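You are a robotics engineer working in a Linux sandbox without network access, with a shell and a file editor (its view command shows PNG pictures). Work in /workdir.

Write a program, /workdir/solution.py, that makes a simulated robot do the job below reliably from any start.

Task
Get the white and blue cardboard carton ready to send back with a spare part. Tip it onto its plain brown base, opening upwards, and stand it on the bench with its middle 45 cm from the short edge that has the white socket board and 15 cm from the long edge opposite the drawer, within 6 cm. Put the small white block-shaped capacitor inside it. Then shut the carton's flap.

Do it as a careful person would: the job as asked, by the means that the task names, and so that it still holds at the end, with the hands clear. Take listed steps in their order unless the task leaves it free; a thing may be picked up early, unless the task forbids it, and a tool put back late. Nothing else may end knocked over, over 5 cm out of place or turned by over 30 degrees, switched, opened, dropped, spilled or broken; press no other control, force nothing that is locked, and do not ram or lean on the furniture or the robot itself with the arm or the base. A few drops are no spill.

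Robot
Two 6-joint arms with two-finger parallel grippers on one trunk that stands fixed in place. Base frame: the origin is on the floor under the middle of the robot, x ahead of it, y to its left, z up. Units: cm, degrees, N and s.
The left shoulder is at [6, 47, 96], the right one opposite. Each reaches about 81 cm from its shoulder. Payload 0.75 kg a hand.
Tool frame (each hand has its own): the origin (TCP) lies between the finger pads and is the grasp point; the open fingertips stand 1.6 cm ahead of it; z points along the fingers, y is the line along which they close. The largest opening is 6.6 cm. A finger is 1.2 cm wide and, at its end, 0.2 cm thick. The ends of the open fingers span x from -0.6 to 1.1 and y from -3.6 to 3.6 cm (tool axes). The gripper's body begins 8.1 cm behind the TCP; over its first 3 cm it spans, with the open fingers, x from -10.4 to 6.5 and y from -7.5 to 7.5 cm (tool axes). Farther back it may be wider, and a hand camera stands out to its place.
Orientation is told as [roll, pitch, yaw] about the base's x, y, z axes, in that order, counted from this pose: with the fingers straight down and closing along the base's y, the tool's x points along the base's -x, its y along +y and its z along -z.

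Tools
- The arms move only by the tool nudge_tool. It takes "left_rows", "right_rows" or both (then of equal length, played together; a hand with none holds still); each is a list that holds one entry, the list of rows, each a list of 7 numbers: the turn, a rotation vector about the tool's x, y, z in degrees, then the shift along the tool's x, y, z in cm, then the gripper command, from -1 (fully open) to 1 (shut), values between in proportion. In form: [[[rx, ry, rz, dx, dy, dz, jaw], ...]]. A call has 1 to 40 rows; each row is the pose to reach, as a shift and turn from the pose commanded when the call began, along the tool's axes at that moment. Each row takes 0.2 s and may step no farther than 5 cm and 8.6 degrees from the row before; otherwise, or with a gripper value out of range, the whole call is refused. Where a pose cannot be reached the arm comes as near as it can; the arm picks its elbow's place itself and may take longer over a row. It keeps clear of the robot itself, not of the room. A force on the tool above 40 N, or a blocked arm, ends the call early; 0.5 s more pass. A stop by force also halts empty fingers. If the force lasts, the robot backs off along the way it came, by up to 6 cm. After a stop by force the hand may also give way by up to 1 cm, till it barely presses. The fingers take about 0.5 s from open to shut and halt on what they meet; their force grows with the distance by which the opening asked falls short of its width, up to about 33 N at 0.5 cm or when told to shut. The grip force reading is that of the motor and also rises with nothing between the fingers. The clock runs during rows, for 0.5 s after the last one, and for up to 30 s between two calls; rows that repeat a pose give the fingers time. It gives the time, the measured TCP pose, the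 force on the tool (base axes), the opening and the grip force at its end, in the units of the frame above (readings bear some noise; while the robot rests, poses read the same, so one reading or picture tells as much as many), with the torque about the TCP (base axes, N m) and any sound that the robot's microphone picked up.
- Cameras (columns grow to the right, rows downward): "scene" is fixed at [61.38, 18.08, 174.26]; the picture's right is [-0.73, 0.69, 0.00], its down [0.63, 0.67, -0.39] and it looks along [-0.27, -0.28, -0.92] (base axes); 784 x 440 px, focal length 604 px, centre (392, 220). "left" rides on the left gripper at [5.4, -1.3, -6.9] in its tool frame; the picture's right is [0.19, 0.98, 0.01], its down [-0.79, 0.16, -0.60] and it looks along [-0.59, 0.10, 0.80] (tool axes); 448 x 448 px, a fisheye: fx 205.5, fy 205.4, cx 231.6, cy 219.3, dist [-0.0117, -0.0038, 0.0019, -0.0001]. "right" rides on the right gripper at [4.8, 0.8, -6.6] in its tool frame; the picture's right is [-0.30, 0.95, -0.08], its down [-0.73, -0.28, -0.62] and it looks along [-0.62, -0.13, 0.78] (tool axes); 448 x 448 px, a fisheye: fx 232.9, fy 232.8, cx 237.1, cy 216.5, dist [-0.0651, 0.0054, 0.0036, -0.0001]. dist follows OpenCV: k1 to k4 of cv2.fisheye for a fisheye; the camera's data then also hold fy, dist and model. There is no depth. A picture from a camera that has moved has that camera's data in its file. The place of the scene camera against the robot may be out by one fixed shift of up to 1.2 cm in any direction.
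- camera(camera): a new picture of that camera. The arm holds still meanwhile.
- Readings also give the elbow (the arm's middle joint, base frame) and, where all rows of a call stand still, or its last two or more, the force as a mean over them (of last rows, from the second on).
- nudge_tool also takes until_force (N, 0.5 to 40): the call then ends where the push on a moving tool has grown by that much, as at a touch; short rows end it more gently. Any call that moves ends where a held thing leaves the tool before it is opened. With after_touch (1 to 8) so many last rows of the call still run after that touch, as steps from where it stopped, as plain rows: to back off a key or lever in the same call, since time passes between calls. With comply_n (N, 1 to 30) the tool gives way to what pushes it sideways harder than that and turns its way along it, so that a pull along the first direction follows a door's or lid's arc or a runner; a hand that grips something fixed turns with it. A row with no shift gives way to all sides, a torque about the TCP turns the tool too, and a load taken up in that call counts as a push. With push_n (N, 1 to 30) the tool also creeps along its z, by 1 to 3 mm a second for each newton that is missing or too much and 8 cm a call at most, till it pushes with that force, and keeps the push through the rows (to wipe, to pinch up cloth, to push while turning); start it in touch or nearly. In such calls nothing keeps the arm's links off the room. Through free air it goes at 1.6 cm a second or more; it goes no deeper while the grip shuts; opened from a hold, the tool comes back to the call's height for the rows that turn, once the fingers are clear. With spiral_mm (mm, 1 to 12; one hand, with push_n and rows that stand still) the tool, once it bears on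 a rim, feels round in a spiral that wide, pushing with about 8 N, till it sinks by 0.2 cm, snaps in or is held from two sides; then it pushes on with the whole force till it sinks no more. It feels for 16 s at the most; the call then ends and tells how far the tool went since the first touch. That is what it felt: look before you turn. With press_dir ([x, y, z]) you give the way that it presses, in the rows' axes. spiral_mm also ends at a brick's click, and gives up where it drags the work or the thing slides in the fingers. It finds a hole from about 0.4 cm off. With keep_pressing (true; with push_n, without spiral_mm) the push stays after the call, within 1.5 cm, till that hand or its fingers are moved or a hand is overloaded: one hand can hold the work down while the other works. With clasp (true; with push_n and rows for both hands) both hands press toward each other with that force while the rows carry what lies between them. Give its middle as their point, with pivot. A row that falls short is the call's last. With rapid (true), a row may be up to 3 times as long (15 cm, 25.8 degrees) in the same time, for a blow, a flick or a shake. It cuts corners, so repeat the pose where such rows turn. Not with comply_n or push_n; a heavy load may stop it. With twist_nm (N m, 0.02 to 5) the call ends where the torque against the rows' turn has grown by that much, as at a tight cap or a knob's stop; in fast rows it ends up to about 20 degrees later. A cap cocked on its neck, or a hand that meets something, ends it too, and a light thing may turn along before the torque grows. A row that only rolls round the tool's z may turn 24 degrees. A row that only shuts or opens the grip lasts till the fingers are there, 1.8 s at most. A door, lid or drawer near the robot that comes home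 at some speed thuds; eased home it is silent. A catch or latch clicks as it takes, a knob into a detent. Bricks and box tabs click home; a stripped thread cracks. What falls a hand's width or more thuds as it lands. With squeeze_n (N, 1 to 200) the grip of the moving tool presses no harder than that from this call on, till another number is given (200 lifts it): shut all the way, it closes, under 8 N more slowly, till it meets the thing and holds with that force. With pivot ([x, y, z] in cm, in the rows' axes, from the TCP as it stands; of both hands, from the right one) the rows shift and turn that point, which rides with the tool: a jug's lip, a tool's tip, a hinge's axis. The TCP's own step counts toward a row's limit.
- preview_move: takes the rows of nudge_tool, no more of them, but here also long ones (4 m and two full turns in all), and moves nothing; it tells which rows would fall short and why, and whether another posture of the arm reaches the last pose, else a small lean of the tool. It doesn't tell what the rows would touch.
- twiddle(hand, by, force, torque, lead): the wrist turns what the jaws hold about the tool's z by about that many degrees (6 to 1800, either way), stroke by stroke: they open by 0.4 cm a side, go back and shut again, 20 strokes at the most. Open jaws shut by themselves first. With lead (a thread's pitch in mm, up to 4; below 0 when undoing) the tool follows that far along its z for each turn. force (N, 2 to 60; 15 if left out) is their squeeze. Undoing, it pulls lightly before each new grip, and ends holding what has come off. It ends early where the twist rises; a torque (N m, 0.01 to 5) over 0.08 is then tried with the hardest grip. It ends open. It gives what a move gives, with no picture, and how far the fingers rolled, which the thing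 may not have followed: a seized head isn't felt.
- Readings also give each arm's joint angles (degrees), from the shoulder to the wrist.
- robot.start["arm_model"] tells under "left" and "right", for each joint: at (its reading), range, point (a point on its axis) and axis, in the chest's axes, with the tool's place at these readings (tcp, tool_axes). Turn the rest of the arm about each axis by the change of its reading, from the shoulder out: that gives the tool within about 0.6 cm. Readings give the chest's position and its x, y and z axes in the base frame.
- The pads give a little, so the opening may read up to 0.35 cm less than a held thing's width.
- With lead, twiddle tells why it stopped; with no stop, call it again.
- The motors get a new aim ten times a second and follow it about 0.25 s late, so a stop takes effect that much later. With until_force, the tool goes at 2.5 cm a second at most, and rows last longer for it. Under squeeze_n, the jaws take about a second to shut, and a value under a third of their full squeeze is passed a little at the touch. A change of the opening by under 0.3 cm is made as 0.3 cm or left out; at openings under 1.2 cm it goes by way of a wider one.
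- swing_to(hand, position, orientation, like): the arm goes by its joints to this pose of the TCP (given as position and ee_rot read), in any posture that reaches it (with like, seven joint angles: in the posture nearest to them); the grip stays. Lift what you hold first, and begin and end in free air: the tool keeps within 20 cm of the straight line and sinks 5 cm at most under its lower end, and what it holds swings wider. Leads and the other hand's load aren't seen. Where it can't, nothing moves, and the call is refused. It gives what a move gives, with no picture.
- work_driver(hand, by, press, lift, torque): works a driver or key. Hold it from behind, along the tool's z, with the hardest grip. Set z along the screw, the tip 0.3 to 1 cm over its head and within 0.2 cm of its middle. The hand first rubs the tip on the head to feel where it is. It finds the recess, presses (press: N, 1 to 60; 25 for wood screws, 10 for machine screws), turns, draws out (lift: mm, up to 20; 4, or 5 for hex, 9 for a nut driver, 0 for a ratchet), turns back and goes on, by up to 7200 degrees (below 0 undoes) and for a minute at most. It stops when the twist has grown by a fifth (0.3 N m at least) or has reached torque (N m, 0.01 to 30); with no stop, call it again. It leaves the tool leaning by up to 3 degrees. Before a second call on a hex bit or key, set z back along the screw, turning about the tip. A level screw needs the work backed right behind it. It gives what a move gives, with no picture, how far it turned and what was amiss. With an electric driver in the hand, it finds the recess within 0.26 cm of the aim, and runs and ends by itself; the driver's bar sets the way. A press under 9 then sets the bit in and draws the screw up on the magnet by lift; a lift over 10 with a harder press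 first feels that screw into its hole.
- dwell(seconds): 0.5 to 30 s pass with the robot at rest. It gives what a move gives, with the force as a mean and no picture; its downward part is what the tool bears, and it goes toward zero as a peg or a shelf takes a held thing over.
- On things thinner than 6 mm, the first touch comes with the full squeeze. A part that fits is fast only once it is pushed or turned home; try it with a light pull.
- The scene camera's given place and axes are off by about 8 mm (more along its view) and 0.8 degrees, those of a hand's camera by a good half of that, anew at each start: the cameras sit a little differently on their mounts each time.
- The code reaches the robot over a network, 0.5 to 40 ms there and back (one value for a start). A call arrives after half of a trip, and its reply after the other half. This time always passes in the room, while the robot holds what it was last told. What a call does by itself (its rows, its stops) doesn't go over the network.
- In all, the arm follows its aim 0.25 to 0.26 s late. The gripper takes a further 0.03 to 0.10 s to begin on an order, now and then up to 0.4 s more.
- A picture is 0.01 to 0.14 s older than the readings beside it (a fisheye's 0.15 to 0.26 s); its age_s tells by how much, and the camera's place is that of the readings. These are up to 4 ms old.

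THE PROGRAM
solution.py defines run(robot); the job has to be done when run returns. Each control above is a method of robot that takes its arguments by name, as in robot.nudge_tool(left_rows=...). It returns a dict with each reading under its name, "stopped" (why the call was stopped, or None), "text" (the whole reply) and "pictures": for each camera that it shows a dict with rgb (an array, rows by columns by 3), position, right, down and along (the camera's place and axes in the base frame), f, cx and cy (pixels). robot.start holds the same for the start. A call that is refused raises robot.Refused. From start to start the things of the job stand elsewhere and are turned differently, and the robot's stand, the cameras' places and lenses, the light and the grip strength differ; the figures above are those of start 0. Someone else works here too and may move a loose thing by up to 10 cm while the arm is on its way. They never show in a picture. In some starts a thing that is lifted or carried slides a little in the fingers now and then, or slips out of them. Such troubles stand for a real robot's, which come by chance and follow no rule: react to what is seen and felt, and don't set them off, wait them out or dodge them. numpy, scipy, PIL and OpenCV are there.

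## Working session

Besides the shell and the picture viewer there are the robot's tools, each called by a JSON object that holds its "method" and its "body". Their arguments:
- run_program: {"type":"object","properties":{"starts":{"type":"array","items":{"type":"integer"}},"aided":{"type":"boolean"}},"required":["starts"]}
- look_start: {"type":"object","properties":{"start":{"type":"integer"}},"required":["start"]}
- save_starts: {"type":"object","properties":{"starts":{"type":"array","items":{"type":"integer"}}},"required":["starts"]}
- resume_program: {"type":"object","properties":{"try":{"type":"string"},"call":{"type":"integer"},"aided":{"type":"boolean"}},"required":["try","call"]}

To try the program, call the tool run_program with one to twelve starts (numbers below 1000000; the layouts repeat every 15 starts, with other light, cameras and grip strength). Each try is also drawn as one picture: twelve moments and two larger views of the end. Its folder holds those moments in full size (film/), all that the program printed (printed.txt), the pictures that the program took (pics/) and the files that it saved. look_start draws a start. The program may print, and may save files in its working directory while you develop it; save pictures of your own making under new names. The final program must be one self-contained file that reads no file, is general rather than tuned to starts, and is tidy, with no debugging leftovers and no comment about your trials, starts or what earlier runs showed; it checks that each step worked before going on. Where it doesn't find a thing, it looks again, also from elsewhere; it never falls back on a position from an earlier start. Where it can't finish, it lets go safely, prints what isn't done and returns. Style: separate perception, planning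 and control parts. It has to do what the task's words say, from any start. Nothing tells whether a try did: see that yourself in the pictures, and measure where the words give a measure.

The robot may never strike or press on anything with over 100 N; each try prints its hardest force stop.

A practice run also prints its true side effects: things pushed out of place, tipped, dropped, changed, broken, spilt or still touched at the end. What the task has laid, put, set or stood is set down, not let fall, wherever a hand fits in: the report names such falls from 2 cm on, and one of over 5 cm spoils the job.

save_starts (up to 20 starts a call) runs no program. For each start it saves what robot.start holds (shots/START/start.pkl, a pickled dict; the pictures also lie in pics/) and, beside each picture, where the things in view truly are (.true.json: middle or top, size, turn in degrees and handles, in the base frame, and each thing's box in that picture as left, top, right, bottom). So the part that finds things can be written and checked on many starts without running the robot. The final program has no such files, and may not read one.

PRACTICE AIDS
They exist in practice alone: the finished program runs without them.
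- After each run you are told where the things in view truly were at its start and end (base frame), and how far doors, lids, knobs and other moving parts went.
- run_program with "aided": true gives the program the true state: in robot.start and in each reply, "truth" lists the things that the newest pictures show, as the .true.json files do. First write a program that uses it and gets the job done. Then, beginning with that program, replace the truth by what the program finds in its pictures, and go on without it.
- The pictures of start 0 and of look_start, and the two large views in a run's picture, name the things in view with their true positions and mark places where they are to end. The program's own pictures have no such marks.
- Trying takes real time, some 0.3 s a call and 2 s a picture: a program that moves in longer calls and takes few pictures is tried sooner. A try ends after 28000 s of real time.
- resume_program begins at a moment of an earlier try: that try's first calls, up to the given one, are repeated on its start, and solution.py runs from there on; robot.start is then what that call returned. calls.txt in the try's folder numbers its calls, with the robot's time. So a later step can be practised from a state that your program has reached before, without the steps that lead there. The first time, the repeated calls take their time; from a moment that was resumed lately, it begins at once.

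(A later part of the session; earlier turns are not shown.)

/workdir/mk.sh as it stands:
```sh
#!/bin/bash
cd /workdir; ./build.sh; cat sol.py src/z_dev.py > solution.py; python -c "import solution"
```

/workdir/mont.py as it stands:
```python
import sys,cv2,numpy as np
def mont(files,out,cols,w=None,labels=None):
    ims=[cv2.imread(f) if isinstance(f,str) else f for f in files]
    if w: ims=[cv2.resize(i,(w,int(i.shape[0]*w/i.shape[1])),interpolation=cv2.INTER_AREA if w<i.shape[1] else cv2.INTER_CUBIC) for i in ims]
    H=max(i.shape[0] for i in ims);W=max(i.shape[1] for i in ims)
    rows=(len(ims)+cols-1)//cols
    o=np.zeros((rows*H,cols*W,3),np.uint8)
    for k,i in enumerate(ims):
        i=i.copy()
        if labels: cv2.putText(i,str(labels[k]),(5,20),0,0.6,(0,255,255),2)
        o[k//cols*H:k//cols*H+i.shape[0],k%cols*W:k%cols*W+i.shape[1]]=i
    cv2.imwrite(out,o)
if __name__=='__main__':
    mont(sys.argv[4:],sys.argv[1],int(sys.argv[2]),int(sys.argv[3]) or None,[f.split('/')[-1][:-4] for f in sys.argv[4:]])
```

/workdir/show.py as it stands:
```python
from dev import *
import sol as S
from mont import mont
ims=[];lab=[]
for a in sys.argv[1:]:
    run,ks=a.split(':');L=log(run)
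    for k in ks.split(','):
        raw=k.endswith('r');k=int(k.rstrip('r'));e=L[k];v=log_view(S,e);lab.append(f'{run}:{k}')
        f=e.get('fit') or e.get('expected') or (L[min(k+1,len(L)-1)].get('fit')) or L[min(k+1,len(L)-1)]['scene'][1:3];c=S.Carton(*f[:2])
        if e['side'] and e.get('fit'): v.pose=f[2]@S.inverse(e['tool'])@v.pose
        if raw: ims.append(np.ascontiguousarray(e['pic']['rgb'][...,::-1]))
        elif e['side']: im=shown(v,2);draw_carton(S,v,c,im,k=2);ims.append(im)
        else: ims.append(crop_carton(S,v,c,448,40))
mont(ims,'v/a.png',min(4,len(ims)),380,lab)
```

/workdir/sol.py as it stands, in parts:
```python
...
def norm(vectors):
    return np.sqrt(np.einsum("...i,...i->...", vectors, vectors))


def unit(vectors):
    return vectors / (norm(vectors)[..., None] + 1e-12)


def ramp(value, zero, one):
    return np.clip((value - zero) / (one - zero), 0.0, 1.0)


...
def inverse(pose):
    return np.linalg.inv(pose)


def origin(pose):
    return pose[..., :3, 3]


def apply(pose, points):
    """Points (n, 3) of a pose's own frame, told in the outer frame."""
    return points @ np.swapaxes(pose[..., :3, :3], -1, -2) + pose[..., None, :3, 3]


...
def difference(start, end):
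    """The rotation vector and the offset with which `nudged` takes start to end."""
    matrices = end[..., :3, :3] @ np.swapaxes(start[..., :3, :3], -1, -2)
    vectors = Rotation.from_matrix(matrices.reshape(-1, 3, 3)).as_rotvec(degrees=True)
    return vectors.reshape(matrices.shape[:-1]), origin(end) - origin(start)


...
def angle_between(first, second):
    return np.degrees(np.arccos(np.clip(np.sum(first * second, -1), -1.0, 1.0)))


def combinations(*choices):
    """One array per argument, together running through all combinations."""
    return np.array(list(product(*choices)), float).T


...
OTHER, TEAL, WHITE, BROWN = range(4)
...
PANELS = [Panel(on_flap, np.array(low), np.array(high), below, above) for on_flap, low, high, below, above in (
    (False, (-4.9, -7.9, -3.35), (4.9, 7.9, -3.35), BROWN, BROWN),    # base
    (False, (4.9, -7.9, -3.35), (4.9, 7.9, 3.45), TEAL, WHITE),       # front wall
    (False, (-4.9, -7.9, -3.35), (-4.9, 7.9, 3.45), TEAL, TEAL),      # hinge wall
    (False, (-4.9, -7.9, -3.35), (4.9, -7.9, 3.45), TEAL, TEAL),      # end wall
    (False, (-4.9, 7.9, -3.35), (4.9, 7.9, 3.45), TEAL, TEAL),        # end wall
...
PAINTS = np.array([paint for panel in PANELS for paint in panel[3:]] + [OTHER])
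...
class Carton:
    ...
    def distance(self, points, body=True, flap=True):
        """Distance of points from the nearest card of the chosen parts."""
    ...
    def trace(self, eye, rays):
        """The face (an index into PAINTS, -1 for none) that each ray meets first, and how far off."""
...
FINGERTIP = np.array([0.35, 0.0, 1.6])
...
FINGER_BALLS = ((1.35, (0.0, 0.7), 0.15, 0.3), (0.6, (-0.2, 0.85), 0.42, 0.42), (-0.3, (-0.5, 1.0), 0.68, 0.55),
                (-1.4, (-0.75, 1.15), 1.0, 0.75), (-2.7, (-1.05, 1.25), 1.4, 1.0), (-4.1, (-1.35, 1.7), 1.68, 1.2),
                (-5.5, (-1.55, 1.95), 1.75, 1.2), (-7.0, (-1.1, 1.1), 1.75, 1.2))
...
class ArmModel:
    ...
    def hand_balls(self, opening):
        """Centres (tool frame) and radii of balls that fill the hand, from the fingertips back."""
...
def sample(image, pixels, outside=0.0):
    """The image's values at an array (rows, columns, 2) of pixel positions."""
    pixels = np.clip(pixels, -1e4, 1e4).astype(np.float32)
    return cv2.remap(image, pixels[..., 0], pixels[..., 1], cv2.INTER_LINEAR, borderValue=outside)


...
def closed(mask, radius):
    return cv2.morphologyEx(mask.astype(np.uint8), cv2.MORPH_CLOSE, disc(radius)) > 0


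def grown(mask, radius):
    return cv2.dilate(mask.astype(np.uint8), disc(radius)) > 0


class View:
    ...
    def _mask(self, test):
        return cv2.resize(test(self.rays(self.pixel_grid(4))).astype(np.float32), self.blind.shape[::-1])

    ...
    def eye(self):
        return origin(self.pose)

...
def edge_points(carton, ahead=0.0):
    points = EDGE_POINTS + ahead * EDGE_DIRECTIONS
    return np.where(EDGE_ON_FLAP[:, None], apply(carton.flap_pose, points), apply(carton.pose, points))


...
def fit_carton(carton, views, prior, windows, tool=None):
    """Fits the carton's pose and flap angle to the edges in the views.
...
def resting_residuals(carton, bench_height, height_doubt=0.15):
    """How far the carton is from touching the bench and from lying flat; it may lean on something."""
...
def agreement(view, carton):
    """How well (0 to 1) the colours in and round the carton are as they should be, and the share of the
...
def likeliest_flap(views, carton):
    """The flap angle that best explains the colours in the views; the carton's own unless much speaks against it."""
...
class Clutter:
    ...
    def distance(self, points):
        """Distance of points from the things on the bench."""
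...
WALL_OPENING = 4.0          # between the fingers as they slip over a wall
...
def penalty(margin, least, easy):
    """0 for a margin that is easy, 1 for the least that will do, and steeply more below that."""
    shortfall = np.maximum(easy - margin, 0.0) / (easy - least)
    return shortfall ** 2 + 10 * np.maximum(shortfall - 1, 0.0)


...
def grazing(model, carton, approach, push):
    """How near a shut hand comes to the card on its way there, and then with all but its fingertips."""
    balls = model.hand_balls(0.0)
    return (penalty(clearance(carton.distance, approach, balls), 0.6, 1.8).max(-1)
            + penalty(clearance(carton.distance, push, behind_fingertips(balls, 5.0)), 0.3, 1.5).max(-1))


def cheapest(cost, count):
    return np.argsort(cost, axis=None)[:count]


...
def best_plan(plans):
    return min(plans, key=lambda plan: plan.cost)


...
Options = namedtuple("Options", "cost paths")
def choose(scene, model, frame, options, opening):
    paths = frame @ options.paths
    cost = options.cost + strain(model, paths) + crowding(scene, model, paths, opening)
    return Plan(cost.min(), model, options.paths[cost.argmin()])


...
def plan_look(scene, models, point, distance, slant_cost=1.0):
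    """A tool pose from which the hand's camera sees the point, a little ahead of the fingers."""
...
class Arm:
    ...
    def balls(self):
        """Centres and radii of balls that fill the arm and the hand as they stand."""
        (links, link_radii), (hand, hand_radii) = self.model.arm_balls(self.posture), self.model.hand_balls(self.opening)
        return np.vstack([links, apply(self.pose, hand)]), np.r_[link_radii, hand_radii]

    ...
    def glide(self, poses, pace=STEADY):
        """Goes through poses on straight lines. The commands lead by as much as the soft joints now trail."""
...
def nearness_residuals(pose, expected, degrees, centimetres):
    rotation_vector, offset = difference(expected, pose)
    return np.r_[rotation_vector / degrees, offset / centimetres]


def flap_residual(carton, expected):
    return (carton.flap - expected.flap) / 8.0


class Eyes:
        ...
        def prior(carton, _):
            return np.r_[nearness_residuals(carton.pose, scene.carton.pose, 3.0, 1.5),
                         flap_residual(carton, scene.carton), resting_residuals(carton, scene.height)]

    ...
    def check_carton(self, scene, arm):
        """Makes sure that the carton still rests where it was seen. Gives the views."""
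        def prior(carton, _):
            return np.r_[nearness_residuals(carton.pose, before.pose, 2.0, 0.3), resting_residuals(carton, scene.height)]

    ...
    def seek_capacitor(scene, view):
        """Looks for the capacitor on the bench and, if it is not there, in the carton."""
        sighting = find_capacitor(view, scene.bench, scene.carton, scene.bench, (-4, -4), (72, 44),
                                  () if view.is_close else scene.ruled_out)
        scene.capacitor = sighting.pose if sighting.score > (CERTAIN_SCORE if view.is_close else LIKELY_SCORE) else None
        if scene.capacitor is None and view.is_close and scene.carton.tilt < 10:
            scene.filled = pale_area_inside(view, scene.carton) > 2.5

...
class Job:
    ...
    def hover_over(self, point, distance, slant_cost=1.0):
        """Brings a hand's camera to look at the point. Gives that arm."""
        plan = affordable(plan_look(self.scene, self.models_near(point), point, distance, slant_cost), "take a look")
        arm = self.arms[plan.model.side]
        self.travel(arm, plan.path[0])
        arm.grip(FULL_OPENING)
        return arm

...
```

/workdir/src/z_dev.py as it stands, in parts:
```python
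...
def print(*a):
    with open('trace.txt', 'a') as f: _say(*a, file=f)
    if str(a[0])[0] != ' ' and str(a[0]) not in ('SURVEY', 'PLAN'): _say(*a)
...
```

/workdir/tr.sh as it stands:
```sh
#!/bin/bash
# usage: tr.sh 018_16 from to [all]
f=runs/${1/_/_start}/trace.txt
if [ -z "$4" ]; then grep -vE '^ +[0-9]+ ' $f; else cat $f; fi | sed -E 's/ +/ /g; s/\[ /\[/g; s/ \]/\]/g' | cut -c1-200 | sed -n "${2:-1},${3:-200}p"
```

```bash
cd /workdir && cat > ed.py <<'E'
class F:
    def __init__(s,n):
        import glob
        s.p=glob.glob(f'/workdir/src/{n}_*.py')[0]
    s=property(lambda s:open(s.p).read())
    def rep(s,a,b,n=1):
        t=s.s
        if t.count(a)!=n: print('!!! EDIT FAILED',t.count(a),repr(a[:70]));return s
        open(s.p,'w').write(t.replace(a,b));return s
    def between(s,a,b,new):
        t=s.s
        try: i=t.index(a);j=t.index(b,i+1) if b else len(t)
        except ValueError: print('!!! EDIT FAILED',repr(a[:70]));return s
        open(s.p,'w').write(t[:i]+new+t[j:]);return s
E
python - <<'E'
from ed import F
F('a').rep('''# pull tab
''','''# pull tab
    (True, (1.9, -0.7, 0.01), (8.3, 1.7, 0.01), TEAL, BROWN),         # red emblem, roughly
''')
b=F('b')
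b.rep('''    for panel in PANELS:
        size''','''    for panel in PANELS[:-1]:
        size''')
b.between('''    _, teal, _, brown = cv2.split(sample(view.paint, pixels))
    clear''','''def turn_onto_carton''','''    _, teal, _, brown = cv2.split(sample(view.paint, pixels))
    colour = sample(view.colour, pixels)
    clear = (sample(view.blind, pixels, 1.0) < 0.1) & ((colour.max(2) > 0.3) | (teal > 0.4))
    glare = (colour.min(2) > 1.15) | (sample(view.clipped, pixels) > 0.5)
    paints = np.where(clear, PAINTS[carton.trace(view.eye, view.rays(pixels))[0]], OTHER)
    seen, white = clear & (teal > 0.4), paints == WHITE
    if (seen & white).sum() < 0.2 * white.sum():
        seen &= ~white
    stroke = int(np.clip(0.5 * view.focal[0] / norm(points - view.eye).min(), 2, 8))
    missing = (paints == TEAL) & ~grown(closed(teal > 0.15, stroke), 1)
    wrong = ((missing * (1 - 0.75 * glare)).sum() + (seen & ~grown(paints == TEAL, 1)).sum()
             + ((paints == BROWN) & ~grown(brown > 0.2, 1)).sum() / 2)
    evidence = (paints == TEAL).sum() + seen.sum() + (paints == BROWN).sum() / 2 + white.sum() / 10
    return 1 - wrong / max(evidence, 1), in_sight


''').rep("Deep shade and lettering speak neither for it nor against it.","Deep shade, glare and lettering count for little.")
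b.between('''        offsets = centres - self.eye
''','''        dark = (blurred''','''        def covered(margin):
            return self._mask(lambda rays: meets_balls(rays, offsets[apart], np.maximum(radii[apart] + margin, 0)))

        offsets = centres - self.eye
        apart = norm(offsets) > radii + doubt
''')
F('a').rep('''def box_corners(''','''def meets_balls(rays, centres, radii):
    """Whether rays from the origin meet any of the balls."""
    return (rays @ centres.T > np.sqrt(norm(centres) ** 2 - radii ** 2)).any(-1)


def box_corners(''')
e=F('e')
e.between('def grazing(','def cheapest(','''def grazing(model, carton, path, touch_from):
    """How near a shut hand comes to the card on its way there, and then with all but its fingertips."""
    centres, radii = model.hand_balls(0.0)
    gaps = carton.distance(apply(path, centres)) - radii
    return (penalty(gaps[..., :touch_from, :].min((-1, -2)), 0.6, 1.8)
            + penalty(gaps[..., touch_from:, centres[:, 2] < FINGERTIP[2] - 5.0].min((-1, -2)), 0.3, 1.5))


def blindness(model, carton, tool, opening):
    """How little of the carton the hand's camera sees past the fingers."""
    centres, radii = (part[:4 * len(FINGER_BALLS)] for part in model.hand_balls(opening))
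    rays = unit(apply(inverse(tool @ model.camera_mount), edge_points(carton)[::11]))
    covered = meets_balls(rays, apply(inverse(model.camera_mount), centres), radii + 0.2)
    return ramp((~covered & (angle_between(rays, Z) < 58.0)).mean(-1), 0.6, 0.15)


''').rep("grazing(model, carton, paths[:, :5], paths[:, 5:])","grazing(model, carton, paths, 5)")
e.between("    camera = paths[:, 0] @ model.camera_mount","    keep = np.flatnonzero","    cost += blindness(model, Carton(np.eye(4), start), paths[:, 0], 0.0)\n")
e.rep('''
    grip, stand = combinations(''','''    cost += blindness(model, carton, entries[:, 0], WALL_OPENING)

    grip, stand = combinations(''')
e.between('''    return best_plan(choose(scene, model, scene.carton.pose, Options(grazing''','''# ---- Getting from''','''    costs = (grazing(model, carton, paths[:, :3], 2) + blindness(model, carton, paths[:, 0], 0.0) for model in models)
    return best_plan(choose(scene, model, scene.carton.pose, Options(cost, paths), 0.0)
                     for model, cost in zip(models, costs))


''')
g=F('g')
g.between('''        far_match, far_share = agreement(far, carton)
        rotation_vector''','''            arm.model.misreading = rotation_vector''','''        (far_match, far_share), (near_match, near_share) = agreement(far, carton), agreement(near, carton)
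        rotation_vector, offset = difference(arm.read_pose, tool)
        plausible = norm(rotation_vector) < 16 and norm(offset) < 7
        unmistakable = near_match > 0.9 and near_share > 0.4 and norm(origin(tool) - origin(arm.pose)) < 2.0
        if plausible and near_match > 0.8 and (far_match > 0.8 or far_share < 0.25 or unmistakable):
''')
g.between('''        def prior(carton, _):
            return np.r_[nearness_residuals(carton.pose, scene.carton.pose, 3.0''','''        match = agreement(view, carton)[0]''','''        def prior(carton, _):
            return np.r_[nearness_residuals(carton.pose, before.pose, 3.0, 1.5),
                         flap_residual(carton, before), resting_residuals(carton, scene.height)]

        before = replace(scene.carton, flap=likeliest_flap([view], scene.carton))
        carton, _ = fit_carton(before, [view], prior, (6, 5, 4, 3, 2, 2))
        if max(carton.flap, before.flap) < 9.0:         # so small a gap shows only from close by
            carton = replace(carton, flap=before.flap)
''')
g.rep('''        arm.glide(path[-1:])
        self.eyes.check_carton(scene, arm)
''','''        arm.glide(path[-1:])
        self.eyes.check_carton(scene, self.hover_over(scene.carton.centre, 25.0, slant=45.0))
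''')
g.rep("def hover_over(self, point, distance, slant_cost=1.0):","def hover_over(self, point, distance, slant=10.0):").rep("point, distance, slant_cost), \"take","point, distance, slant), \"take").rep("self.hover_over(spot, 40.0, 3.0)","self.hover_over(spot, 40.0)")
g.between('''        spots = [(spot, 27.0''','''            self.eyes.seek_capacitor(scene, view)
            if scene.filled or''','''        for spot in (scene.focus, *scene.lookouts):
            _, view = self.eyes.check_carton(scene, self.hover_over(spot, 28.0))
''').rep("SHUT_FLAP = 4.0","SHUT_FLAP = 5.0")
e.rep("def plan_look(scene, models, point, distance, slant_cost=1.0):","def plan_look(scene, models, point, distance, wanted_slant):").rep("cost = slant_cost * (slant / 45) ** 2 + penalty(","cost = ((slant - wanted_slant) / 20) ** 2\n        cost += penalty(")
E
./mk.sh; python t15.py 018_16,018_67,018_91 | grep -E 'False|lowest'; python t10.py "range(0,15)" 2>&1| cut -c1-26,85- | tail -15
```

```text
018_16 n 30 lowest [74.7 92.7]
018_67 n 20 lowest [82.3 96.6]
 8 False [37 79 95 72 36 78] [6.7 1.5 0.1] 4.9 flap 67/68 ['check_carton', 'w']
 26 False [51 76 95 54 48 76] [ 0.4  1.9 -1.6] 21.3 flap 65/30 ['check_carton', 'w']
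 31 False [68 66 49 68 71 64] [0.8 3.  0.1] 7.6 flap 32/17 ['check_carton', 'w']
 37 False [54 48 36 65 54 44] [ 1.3  3.9 -0. ] 2.9 flap 17/8 ['check_carton', 'w']
018_91 n 15 lowest [96.4 86.9]
  0 std f 82 carry r 1.1 p4] yaw  180 open r 0.7 pick r 0.1/5.4 drop 1.4 (16.1) shut r 1.9 t 3 5
  1 lie f 88 carry l 1.4 pyaw  105 open l 0.6 pick l 0.0/5.4 drop 0.5 (6.3) shut l 0.0 t 2 4
  2 std f 95 carry r 0.4 pyaw  180 open r 0.6 pick r 0.0/5.4 drop 1.0 (3.2) shut r 0.8 t 2 4
  3 lie f 93 carry r 1.7 pyaw  180 open r 0.6 pick r 0.0/5.4 drop 0.8 (7.9) shut r 1.3 t 2 4
  4 std f 94 carry r 2.4 pw  150 open r 0.4 pick r 0.0/5.4 drop 0.1 (1.4) shut r 0.0 t 4 7
  5 lie f 88 carry r 1.8 pw  165 open r 0.6 pick r 0.0/5.4 drop 1.6 (16.6) shut r 0.4 t 2 4

  7 std f 76 carry r 0.6 p yaw  150 open r 0.4 pick r 0.5/5.4 drop 0.1 (13.3) shut r 0.0 t 2 4
  8 std f 65 carry r 1.3 p6] yaw  180 open r 0.7 pick r 0.0/5.4 drop 0.9 (14.8) shut r 0.7 t 2 4
  9 lie f 75 carry r 4.0 pyaw  180 open r 0.7 pick r 0.0/5.4 drop 1.8 (64.7) shut r 1.6 t 3 5
 10 std f 72 carry l 1.3 p6] yaw  105 open l 0.8 pick l 0.0/5.4 drop 0.3 (15.7) shut l 0.0 t 2 4
 11 lie f 89 carry r 2.1 pyaw  180 open r 0.6 pick r 0.2/5.4 drop 1.6 (10.9) shut r 1.6 t 2 4
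 12 lie f 88 carry r 0.6 pyaw  135 open r 1.2 pick r 0.0/5.4 drop 0.2 (4.0) shut r 0.1 t 2 4
 13 lie f 75 carry r 2.3 pyaw  135 open r 1.7 pick r 0.0/5.4 drop 0.1 (10.8) shut r 0.1 t 3 7
 14 lie f 90 carry r 1.4 p yaw  180 open r 0.6 pick r 0.0/5.4 drop 0.7 (4.6) shut r 0.6 t 2 4
```

{"method": "run_program", "body": {"starts": [16,67,19,25,65,70], "aided": true}}

```text
start 16: the program ran to its end; ended at 213 s after 127 calls; force stops 0; side effects: none; picture: runs/019_start16/film.png
truly, at the start (base frame, cm): torch carton middle [49.3, 62.8, 81.5], turned 129.0 degrees; bench back strip top [77.4, 35.8, 76.5], turned 140.0 degrees; fan capacitor middle [38.9, 54.2, 77.4], turned -2.0 degrees; torch carton top [47.3, 65.4, 81.5], turned 129.0 degrees; carton flap middle [54.9, 55.8, 77.2], turned to 83.5 degrees (shut 0.0, open 150.0)
truly, at the end (base frame, cm): torch carton middle [60.3, 49.7, 79.9], turned 81.0 degrees; bench back strip top [77.4, 35.8, 76.5], turned 140.0 degrees; torch carton top [60.3, 49.7, 76.6], turned 81.0 degrees; carton flap middle [60.4, 50.1, 83.3], turned to -0.0 degrees (shut 0.0, open 150.0)
truly, parts that move: carton flap turns from 0 (shut) to 150 (open) degrees: 83.5 at the start, -0 to 117.6 on the way, -0 at the end; iron mains switch turns from -12 (shut) to 12 (open) degrees: -12 at the start, -12 to -12 on the way, -12 at the end
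Setback: the carton is not where it was seen.
The carton stands packed and shut at its place.
real 178

start 67: the program ran to its end; ended at 270 s after 139 calls; force stops 0; side effects: none; picture: runs/019_start67/film.png
truly, at the start (base frame, cm): torch carton middle [41.2, 8.1, 79.0], turned 94.0 degrees; bench back strip top [41.9, -40.5, 75.5], turned 94.0 degrees; fan capacitor middle [43.6, -2.9, 76.4], turned -160.0 degrees; torch carton top [41.2, 8.1, 75.7], turned 94.0 degrees; carton flap middle [41.4, 5.2, 87.5], turned to 68.3 degrees (shut 0.0, open 150.0); plastic cup middle [38.7, 20.3, 80.1], turned 39.0 degrees
truly, at the end (base frame, cm): torch carton middle [40.0, -16.6, 79.0], turned 79.0 degrees; bench back strip top [41.9, -40.5, 75.5], turned 94.0 degrees; carton flap middle [40.1, -16.1, 82.4], turned to -0.0 degrees (shut 0.0, open 150.0)
truly, parts that move: carton flap turns from 0 (shut) to 150 (open) degrees: 68.3 at the start, -0 to 110.2 on the way, -0 at the end; iron mains switch turns from -12 (shut) to 12 (open) degrees: -12 at the start, -12 to -12 on the way, -12 at the end
Setback: the carton is not where it was seen.
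The carton stands packed and shut at its place.
real 244

start 19: the program ran to its end; ended at 219 s after 123 calls; force stops 0; side effects: heap s cup tipped; heap s cup was pushed out of place; picture: runs/019_start19/film.png
truly, at the start (base frame, cm): torch carton middle [41.4, 4.6, 78.5], turned 91.0 degrees; bench back strip top [40.0, -44.0, 75.1], turned 91.0 degrees; fan capacitor middle [31.8, -1.5, 76.0], turned 108.0 degrees; torch carton top [41.4, 4.6, 75.3], turned 91.0 degrees; carton flap middle [41.4, 1.6, 87.1], turned to 68.6 degrees (shut 0.0, open 150.0); plastic cup middle [45.1, 14.5, 79.6], turned 89.0 degrees
truly, at the end (base frame, cm): torch carton middle [39.5, -19.7, 78.5], turned 46.0 degrees; bench back strip top [40.0, -44.0, 75.1], turned 91.0 degrees; carton flap middle [39.8, -19.4, 82.0], turned to -0.0 degrees (shut 0.0, open 150.0)
truly, parts that move: carton flap turns from 0 (shut) to 150 (open) degrees: 68.6 at the start, -0 to 117.6 on the way, -0 at the end; iron mains switch turns from -12 (shut) to 12 (open) degrees: -12 at the start, -12 to -12 on the way, -12 at the end
The carton stands packed and shut at its place.
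real 182

start 25: the program ran to its end; ended at 278 s after 149 calls; force stops 0; side effects: heap s cup tipped; heap s cup was pushed out of place; picture: runs/019_start25/film.png
truly, at the start (base frame, cm): torch carton middle [54.0, -1.7, 78.7], turned 50.0 degrees; bench back strip top [20.9, -37.2, 75.3], turned 50.0 degrees; fan capacitor middle [36.7, -3.8, 76.2], turned -160.0 degrees; torch carton top [54.0, -1.7, 75.4], turned 50.0 degrees; carton flap middle [51.9, -4.2, 87.4], turned to 72.1 degrees (shut 0.0, open 150.0)
truly, at the end (base frame, cm): torch carton middle [31.8, -22.0, 78.7], turned 57.0 degrees; bench back strip top [20.9, -37.2, 75.3], turned 50.0 degrees; carton flap middle [32.1, -21.6, 82.1], turned to -0.0 degrees (shut 0.0, open 150.0); green battery middle [25.9, -60.7, 76.8], turned 38.0 degrees
truly, parts that move: carton flap turns from 0 (shut) to 150 (open) degrees: 72.1 at the start, -0 to 115.9 on the way, -0 at the end; iron mains switch turns from -12 (shut) to 12 (open) degrees: -12 at the start, -12 to -12 on the way, -12 at the end
Setback: the bench's edges were not found.
The carton stands packed and shut at its place.
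real 239

start 65: the program ran to its end; ended at 542 s after 230 calls; force stops 0; side effects: none; picture: runs/019_start65/film.png
truly, at the start (base frame, cm): torch carton middle [52.9, -4.4, 81.2], turned 135.0 degrees; bench back strip top [80.5, -36.0, 75.5], turned 134.0 degrees; fan capacitor middle [45.8, -15.4, 76.4], turned -31.0 degrees; torch carton top [50.7, -2.2, 80.4], turned 135.0 degrees; carton flap middle [59.9, -11.4, 78.6], turned to 89.7 degrees (shut 0.0, open 150.0); plastic cup middle [46.3, 9.3, 80.0], turned 143.0 degrees
truly, at the end (base frame, cm): torch carton middle [65.3, -19.7, 78.9], turned 119.0 degrees; fan capacitor middle [45.8, -15.4, 76.4], turned -31.0 degrees; torch carton top [65.3, -19.7, 75.7], turned 119.0 degrees; carton flap middle [68.7, -25.8, 87.5], turned to 112.6 degrees (shut 0.0, open 150.0)
truly, parts that move: carton flap turns from 0 (shut) to 150 (open) degrees: 89.7 at the start, 89.7 to 112.6 on the way, 112.6 at the end; iron mains switch turns from -12 (shut) to 12 (open) degrees: -12 at the start, -12 to -12 on the way, -12 at the end
Setback: the capacitor is not where it was seen.
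Setback: the capacitor is not where it was seen.
Setback: the capacitor is not where it was seen.
Setback: the capacitor is not where it was seen.
Setback: the capacitor is not where it was seen.
Setback: the capacitor is not where it was seen.
Setback: the capacitor is not where it was seen.
Setback: the capacitor is not where it was seen.
Setback: the capacitor is not where it was seen.
Not done: the capacitor is not in the carton; the flap is not shut.
real 481

start 70: the program ran to its end; ended at 290 s after 151 calls; force stops 0; side effects: none; picture: runs/019_start70/film.png
truly, at the start (base frame, cm): torch carton middle [41.9, 7.2, 79.2], turned 95.0 degrees; bench back strip top [43.6, -41.4, 75.8], turned 95.0 degrees; fan capacitor middle [31.2, -6.6, 76.7], turned -115.0 degrees; torch carton top [41.9, 7.2, 75.9], turned 95.0 degrees; carton flap middle [42.2, 4.7, 87.6], turned to 63.4 degrees (shut 0.0, open 150.0); plastic cup middle [44.4, 17.5, 80.3], turned 139.0 degrees
truly, at the end (base frame, cm): torch carton middle [40.9, -17.3, 79.2], turned 98.0 degrees; bench back strip top [43.6, -41.4, 75.8], turned 95.0 degrees; carton flap middle [40.8, -16.9, 82.7], turned to -0.0 degrees (shut 0.0, open 150.0)
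truly, parts that move: carton flap turns from 0 (shut) to 150 (open) degrees: 63.4 at the start, -0 to 110.7 on the way, -0 at the end; iron mains switch turns from -12 (shut) to 12 (open) degrees: -12 at the start, -12 to -12 on the way, -12 at the end
Setback: the carton is not where it was seen.
Setback: no safe way was found to carry the carton.
Setback: no safe way was found to carry the carton.
Setback: no safe way was found to carry the carton.
Setback: no safe way was found to carry the carton.
Setback: no safe way was found to carry the carton.
Setback: no safe way was found to carry the carton.
Not done: the carton does not stand at its place.
real 275
```

```bash
cd /workdir && ./tr.sh 019_19 1 13; echo; ./tr.sh 019_25 1 22| grep -v 'take a look'; echo; ./tr.sh 019_65 13 36; echo;  ./tr.sh 019_70 | grep -E 'SURVEY|bench|PLAN|Setb'| head -24; python show.py 019_19:3,8,9,10,11,12 019_25:2r,9r,14,15,16,18
```

```text
PLAN take a look left 0.1 z [0.1 -0.3 -1.]
 refit 2 [99. 100. 97. 100.] [41.3 5.1 78.9] tilt 0.5 flap 68.5 | true low 75.0 tilt 0.8 flap 68.6 err [1. 0.4 -0.2][-0.1 0.5 0.4] mis [-0.3 1.3 1.7] [-0. 0.9 0.7]
 bench 2 (array([26. , 23.4, 75.4]), np.float64(0.09))
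 cap 3 1.38 True [31.4 -0.1 76.3] [0. 0. 1.] err [-0.2 0.9 -0.1] yaw 0 tilt 0
SURVEY 3 [41.3 5.1 78.9] tilt 0.5 flap 68.5 | true low 75.0 tilt 0.8 flap 68.6 err [1.1 0.5 -0.1][-0.1 0.5 0.4] bench 75.4 miss 26.5 cup [9. 19.] filled False
PLAN carry the carton left 7.0 z [-0. -0.7 -0.7]
 refit 5 [99. 100. 100. 81.] [41.3 5.1 78.9] tilt 0.5 flap 68.4 | true low 75.0 tilt 0.8 flap 68.6 err [1.1 0.5 -0.1][-0.1 0.5 0.4] mis [-0.9 0.7 2.] [-0. 0.8 0.7]
 refit 7 [99. 93. 100. 71.] [41.3 5.1 78.9] tilt 0.5 flap 68.5 | true low 75.0 tilt 0.8 flap 68.6 err [1. 0.5 -0.][-0.1 0.5 0.4] mis [-1.1 0.7 2.2] [-0. 0.9 0.8]
 refit 9 [99. 86. 100. 37.] [41.5 5.1 78.9] tilt 0.5 flap 68.1 | true low 75.0 tilt 0.8 flap 68.3 err [1.1 0.4 -0.3][-0.1 0.5 0.4] mis [-0.8 0.6 2.2] [-0.2 0.8 0.9]
 refit 11 [98. 90. 100. 41.] [42.3 5.9 83.8] tilt 12.3 flap 68.9 | true low 78.3 tilt 12.3 flap 70.4 err [1.5 -1.6 -1.][-0. 0.5 0.4] mis [0.7 -1.6 2.] [-0.1 0.9 0.9]
 refit 13 [94. 69. 100. 39.] [40.1 -19.9 81.8] tilt 5.2 flap 67.2 | true low 77.3 tilt 4.4 flap 70.2 err [0. -3.8 -0.2][0. 0.7 0.4] mis [-0.5 -2.3 2.8] [0. 1. 0.9]
 refit 15 [93. 64. 100. 39.] [40.4 -20.2 81.1] tilt 6.1 flap 67.0 | true low 76.5 tilt 4.7 flap 70.2 err [-0.5 -4. 0.1][0. 0.6 0.4] mis [-0.8 -2.8 3.2] [0. 0.9 0.9]
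 cap 16 1.13 True [31.4 -0.1 76.3] [0. 0. 1.] err [-0.2 0.7 -0.1] yaw 0 tilt 0

 refit 2 [96. 86. 98. 89.] [55. -1.4 79.6] tilt 0.2 flap 71.8 | true low 75.2 tilt 0.2 flap 72.1 err [0.2 -0.3 0.8][1. 0.3 0.9] mis [-2.6 1.1 2.3] [0.9 0.6 1.3]
 bench 2 None
 bench 3 None
 bench 4 None
 bench 5 None
 bench 6 None
Setback: the bench's edges were not found.
 refit 9 [96. 86. 99. 91.] [55. -1.4 79.6] tilt 0.2 flap 71.8 | true low 75.2 tilt 0.2 flap 72.1 err [0.1 -0.3 0.8][1. 0.3 0.9] mis [-2.9 1.4 2.8] [0.9 0.8 1.5]
 bench 2 (array([53.8, 20.9, 76.1]), np.float64(0.39))
 cap 10 1.80 True [37.2 -4.2 77.] [0. 0. 1.] err [-0.6 -0.7 -0.1] yaw 4 tilt 0
SURVEY 10 [55. -1.4 79.6] tilt 0.2 flap 71.7 | true low 75.2 tilt 0.2 flap 72.1 err [0.2 -0.3 0.9][1. 0.3 0.9] bench 76.1 miss 28.4 cup [6.6 18.2] filled False
PLAN carry the carton left 7.4 z [-0. -0.7 -0.7]
 refit 12 [96. 100. 100. 75.] [55. -1.4 79.6] tilt 0.2 flap 71.7 | true low 75.2 tilt 0.2 flap 72.1 err [0.2 -0.3 0.8][1. 0.3 0.9] mis [-1.5 2.1 3.6] [0.6 1.1 0.7]
 refit 14 [97. 81. 100. 64.] [55. -1.4 79.6] tilt 0.2 flap 71.9 | true low 75.2 tilt 0.2 flap 72.1 err [0.1 -0.3 0.8][1. 0.3 0.9] mis [-1.8 2.2 3.9] [0.8 1.3 0.7]
 refit 16 [98. 74. 100. 27.] [55. -1.3 79.8] tilt 1.4 flap 71.9 | true low 75.2 tilt 0.2 flap 72.1 err [-0.8 -1.2 0.5][1. 0.4 1.1] mis [-2.1 0.8 3.7] [0.7 1.5 0.9]
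 refit 18 [100. 78. 100. 30.] [56.2 -1. 83.3] tilt 10.3 flap 67.6 | true low 77.8 tilt 10.7 flap 68.0 err [-0.5 -2.1 1.][0.9 0.3 1.1] mis [-2.3 0.3 3.7] [0.6 1.4 0.9]

 cap 16 1.44 True [46.5 -15.8 78.] [0. 0. 1.] err [0.7 -0.2 -0.1] yaw -5 tilt 0
SURVEY 16 [65.4 -19.9 80.5] tilt 0.2 flap 100.8 | true low 75.3 tilt 1.2 flap 98.8 err [0.8 0.6 -0.4][0.1 -0.2 1.6] bench 77.1 miss 1.8 cup [10.6 19.8] filled False
PLAN open the flap wider right 0.5 z [-0.4 -0.3 -0.8]
 refit 18 [98. 60. 100. 85.] [65.4 -19.9 80.6] tilt 0.2 flap 100.3 | true low 75.3 tilt 1.2 flap 98.8 err [1.1 0.7 -0.4][0.1 -0.2 1.7] mis [2.8 0.1 -3.3] [0.4 -0.6 1.5]
 refit 20 [98. 53. 100. 72.] [65.5 -19.8 80.5] tilt 0.3 flap 100.5 | true low 75.3 tilt 1.2 flap 98.8 err [1.2 0.7 -0.5][0.2 -0.1 1.6] mis [3. -0.4 -3.4] [0.3 -0.5 1.4]
 cap 21 1.43 True [46.5 -15.8 78.] [0. 0. 1.] err [0.7 -0.2 -0.1] yaw -5 tilt 0
SURVEY 21 [65.3 -19.9 80.6] tilt 0.2 flap 115.4 | true low 75.3 tilt 1.2 flap 112.6 err [0.8 0.7 -0.4][0. -0.2 1.7] bench 77.1 miss 1.8 cup [10.6 19.8] filled False
 drop 1.7
PLAN take the capacitor right 0.0 z [0. 0. -1.]
 cap 22 1.62 True [47.1 -15.8 78.] [0. 0. 1.] err [1.2 -0.2 -0.1] yaw -5 tilt 0
 gauge 22 1.70 True [47.1 -15.8 78.] [0. 0. 1.] err [1.2 -0.2 -0.1] yaw 1 tilt 0
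PLAN take the capacitor right 0.1 z [0. 0. -1.]
 cap 23 0.62 False [44.5 -8.1 78.9] [-1. 0. 0.] err [-1.3 7.5 0.8] yaw 151 tilt 0
 gauge 23 0.35 False [44.4 -7.6 78.9] [-1. 0. 0.] err [-1.4 8. 0.8] yaw 145 tilt 0
Setback: the capacitor is not where it was seen.
 cap 24 0.71 False [55.3 0.8 78.9] [-1. 0. 0.] err [9.5 16.4 0.8] yaw 151 tilt 0
SURVEY 24 [65.3 -19.9 80.6] tilt 0.2 flap 115.4 | true low 75.3 tilt 1.2 flap 112.6 err [0.8 0.7 -0.4][0. -0.2 1.7] bench 77.1 miss 1.8 cup [10.6 19.8] filled False
PLAN take a look right 0.1 z [0.4 0.1 -0.9]
 refit 26 [99. 58. 100. 75.] [65.4 -19.9 80.5] tilt 0.1 flap 115.0 | true low 75.3 tilt 1.2 flap 112.6 err [1.1 0.5 -0.2][0.1 -0.2 1.6] mis [2.7 0.1 -3.4] [0.1 -0.3 1.4]
 cap 26 0.71 False [44.2 -11.5 78.9] [-1. 0. 0.] err [-1.7 4.2 0.8] yaw 79 tilt 0
 pale 0.0
PLAN take a look left 0.1 z [0.3 -0.5 -0.8]
 refit 28 [99. 84. 100. 46.] [65.3 -19.9 80.6] tilt 0.3 flap 115.4 | true low 75.3 tilt 1.2 flap 112.6 err [0.8 0.7 -0.4][0. -0.2 1.7] mis [-1.8 -1. 1.1] [-0.6 -0.3 0.8]
 cap 28 1.44 True [46.7 -15.9 78.] [0. 0. 1.] err [0.8 -0.3 -0.1] yaw -5 tilt 0

PLAN take a look left 0.1 z [-0. -0.4 -0.9]
 bench 2 (array([24. , 25. , 75.5]), np.float64(0.0))
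PLAN take a look left 0.1 z [0.1 -0.4 -0.9]
 bench 3 (array([24. , 25. , 75.5]), np.float64(0.19))
SURVEY 4 [40.6 7.1 79.6] tilt 8.6 flap 71.4 | true low 75.7 tilt 0.1 flap 63.4 err [-8.7 -0.9 -1.1][-1.3 -0.1 0.4] bench 75.5 miss 25.9 cup [8.2 18.6] filled False
PLAN carry the carton left 3.9 z [-0.7 -0. -0.7]
SURVEY 17 [39.6 -16.4 79.] tilt 0.4 flap 65.9 | true low 75.7 tilt 0.1 flap 64.6 err [-0.5 0.1 -0.7][-1.7 0.1 -0.2] bench 75.5 miss 3.5 cup [8.6 18.6] filled False
PLAN open the flap wider right 1.0 z [-0.5 -0.6 -0.5]
SURVEY 22 [39.4 -17.1 79.1] tilt 0.4 flap 103.5 | true low 75.7 tilt 0.2 flap 100.0 err [-0.2 0.2 -0.7][-1.7 0.1 -0.1] bench 75.5 miss 3.3 cup [8.6 18.6] filled False
PLAN open the flap wider right 0.3 z [-0.4 0. -0.9]
SURVEY 27 [39.4 -17.1 79.1] tilt 0.3 flap 112.5 | true low 75.7 tilt 0.2 flap 110.7 err [-0.1 0.1 -0.6][-1.7 0.1 -0.1] bench 75.5 miss 3.3 cup [8.6 18.6] filled False
PLAN take the capacitor right 0.1 z [0.2 0. -1.]
PLAN take the capacitor right 0.8 z [0.2 -0. -1.]
PLAN take the capacitor right 0.7 z [0.2 0. -1.]
PLAN reach into the carton right 0.3 z [-0.4 0. -0.9]
SURVEY 36 [39.4 -17. 79.1] tilt 0.3 flap 112.5 | true low 75.7 tilt 0.2 flap 110.7 err [-0.1 0.2 -0.6][-1.7 0.2 -0.1] bench 75.5 miss 3.3 cup [8.6 18.6] filled True
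PLAN shut the flap right 0.0 z [0.3 0. -0.9]
PLAN take a look left 0.0 z [0.3 -0.6 -0.8]
Setback: the carton is not where it was seen.
SURVEY 43 [32. -24. 80.5] tilt 90.0 flap -0.4 | true low 75.7 tilt 0.3 flap -0.0 err [76.6 -61.8 -72.3][-8.9 -6.7 1.3] bench 75.5 miss 11.4 cup [8.6 18.6] filled True
Setback: no safe way was found to carry the carton.
SURVEY 44 [32. -24. 80.5] tilt 90.0 flap -0.4 | true low 75.7 tilt 0.3 flap -0.0 err [76.6 -61.8 -72.3][-8.9 -6.7 1.3] bench 75.5 miss 11.4 cup [8.6 18.6] filled True
Setback: no safe way was found to carry the carton.
SURVEY 45 [32. -24. 80.5] tilt 90.0 flap -0.4 | true low 75.7 tilt 0.3 flap -0.0 err [76.6 -61.8 -72.3][-8.9 -6.7 1.3] bench 75.5 miss 11.4 cup [8.6 18.6] filled True
```

View /workdir/v/a.png

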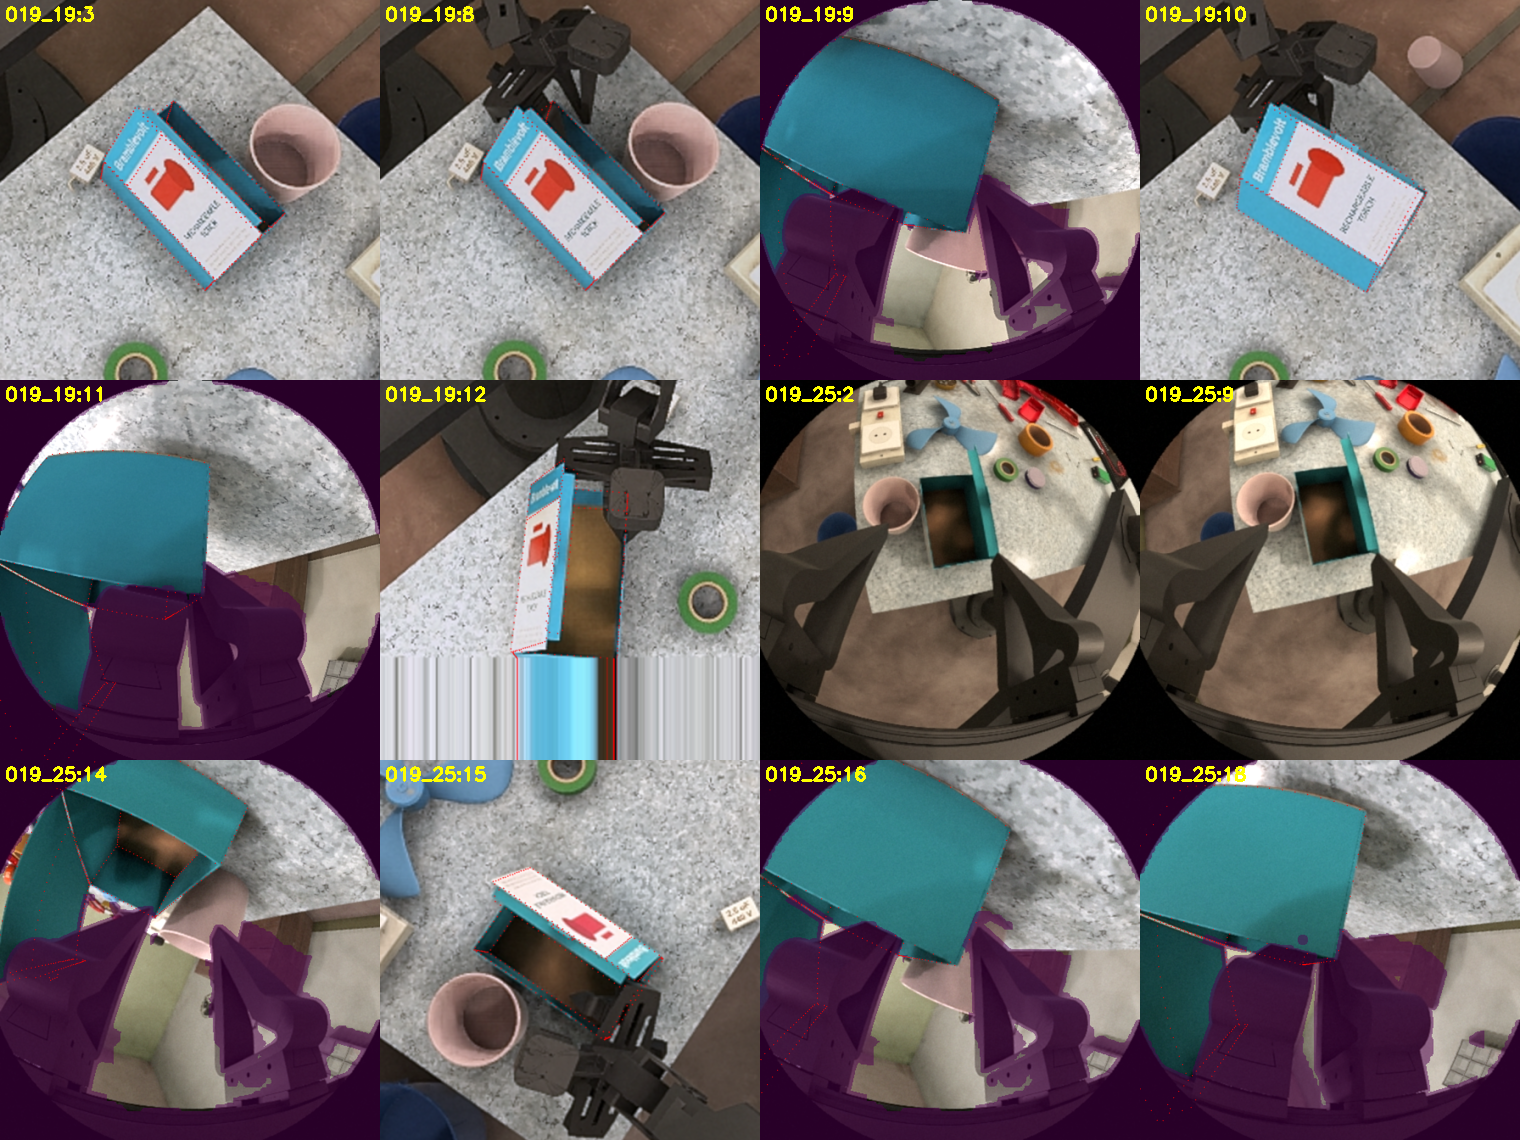

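```bash
cd /workdir && ./tr.sh 019_70 | grep -E 'refit (2|38|40|42) '; ./tr.sh 019_16 | grep -B2 Setb; python show.py 019_65:22r,23r,26r 019_25:1r 019_70:4,2,41,42
```

```text
 refit 2 [88. 45. 95. 89.] [40.5 7.1 79.6] tilt 8.0 flap 71.2 | true low 75.7 tilt 0.1 flap 63.4 err [-8.1 -0.6 -0.9][-1.4 -0.1 0.4] mis [-2.6 1.9 -0.3] [-0.7 0.8 0.6]
 refit 38 [99. 100. 99. 100.] [39.4 -17.1 79.] tilt 0.2 flap 112.4 | true low 75.7 tilt 0.2 flap 110.7 err [0. 0.1 -0.7][-1.7 0.1 -0.2] mis [-1. 0.7 1.2] [-1.9 0.9 -1.1]
 refit 40 [99. 99. 99. 76.] [39.4 -17.1 79.] tilt 0.3 flap 112.4 | true low 75.7 tilt 0.2 flap 110.7 err [-0. 0.2 -0.7][-1.7 0.1 -0.2] mis [-1.5 0.6 2.3] [-2.1 1.3 -1.]
 refit 42 [74. 72. 45. 86. 75. 72.] NONE mis [-1. 2.5 -0.1] [-1.4 0.8 0.5]
 refit 8 [100. 81. 98. 58.] [49.6 66. 82.] tilt 89.5 flap 82.6 | true low 76.5 tilt 90.1 flap 83.5 err [0.4 -1.5 -0.1][0.3 3.2 0.5] mis [4.3 -2.6 -5.3] [1. 1.7 1.4]
 refit 10 [99. 63. 98. 46.] [49.2 67.5 82.2] tilt 86.6 flap 76.6 | true low 76.5 tilt 90.0 flap 85.0 err [-1.9 -3.2 0.4][0.5 2.6 0.7] mis [1.8 -4.2 -4.5] [1.4 1.4 1.8]
Setback: the carton is not where it was seen.
```

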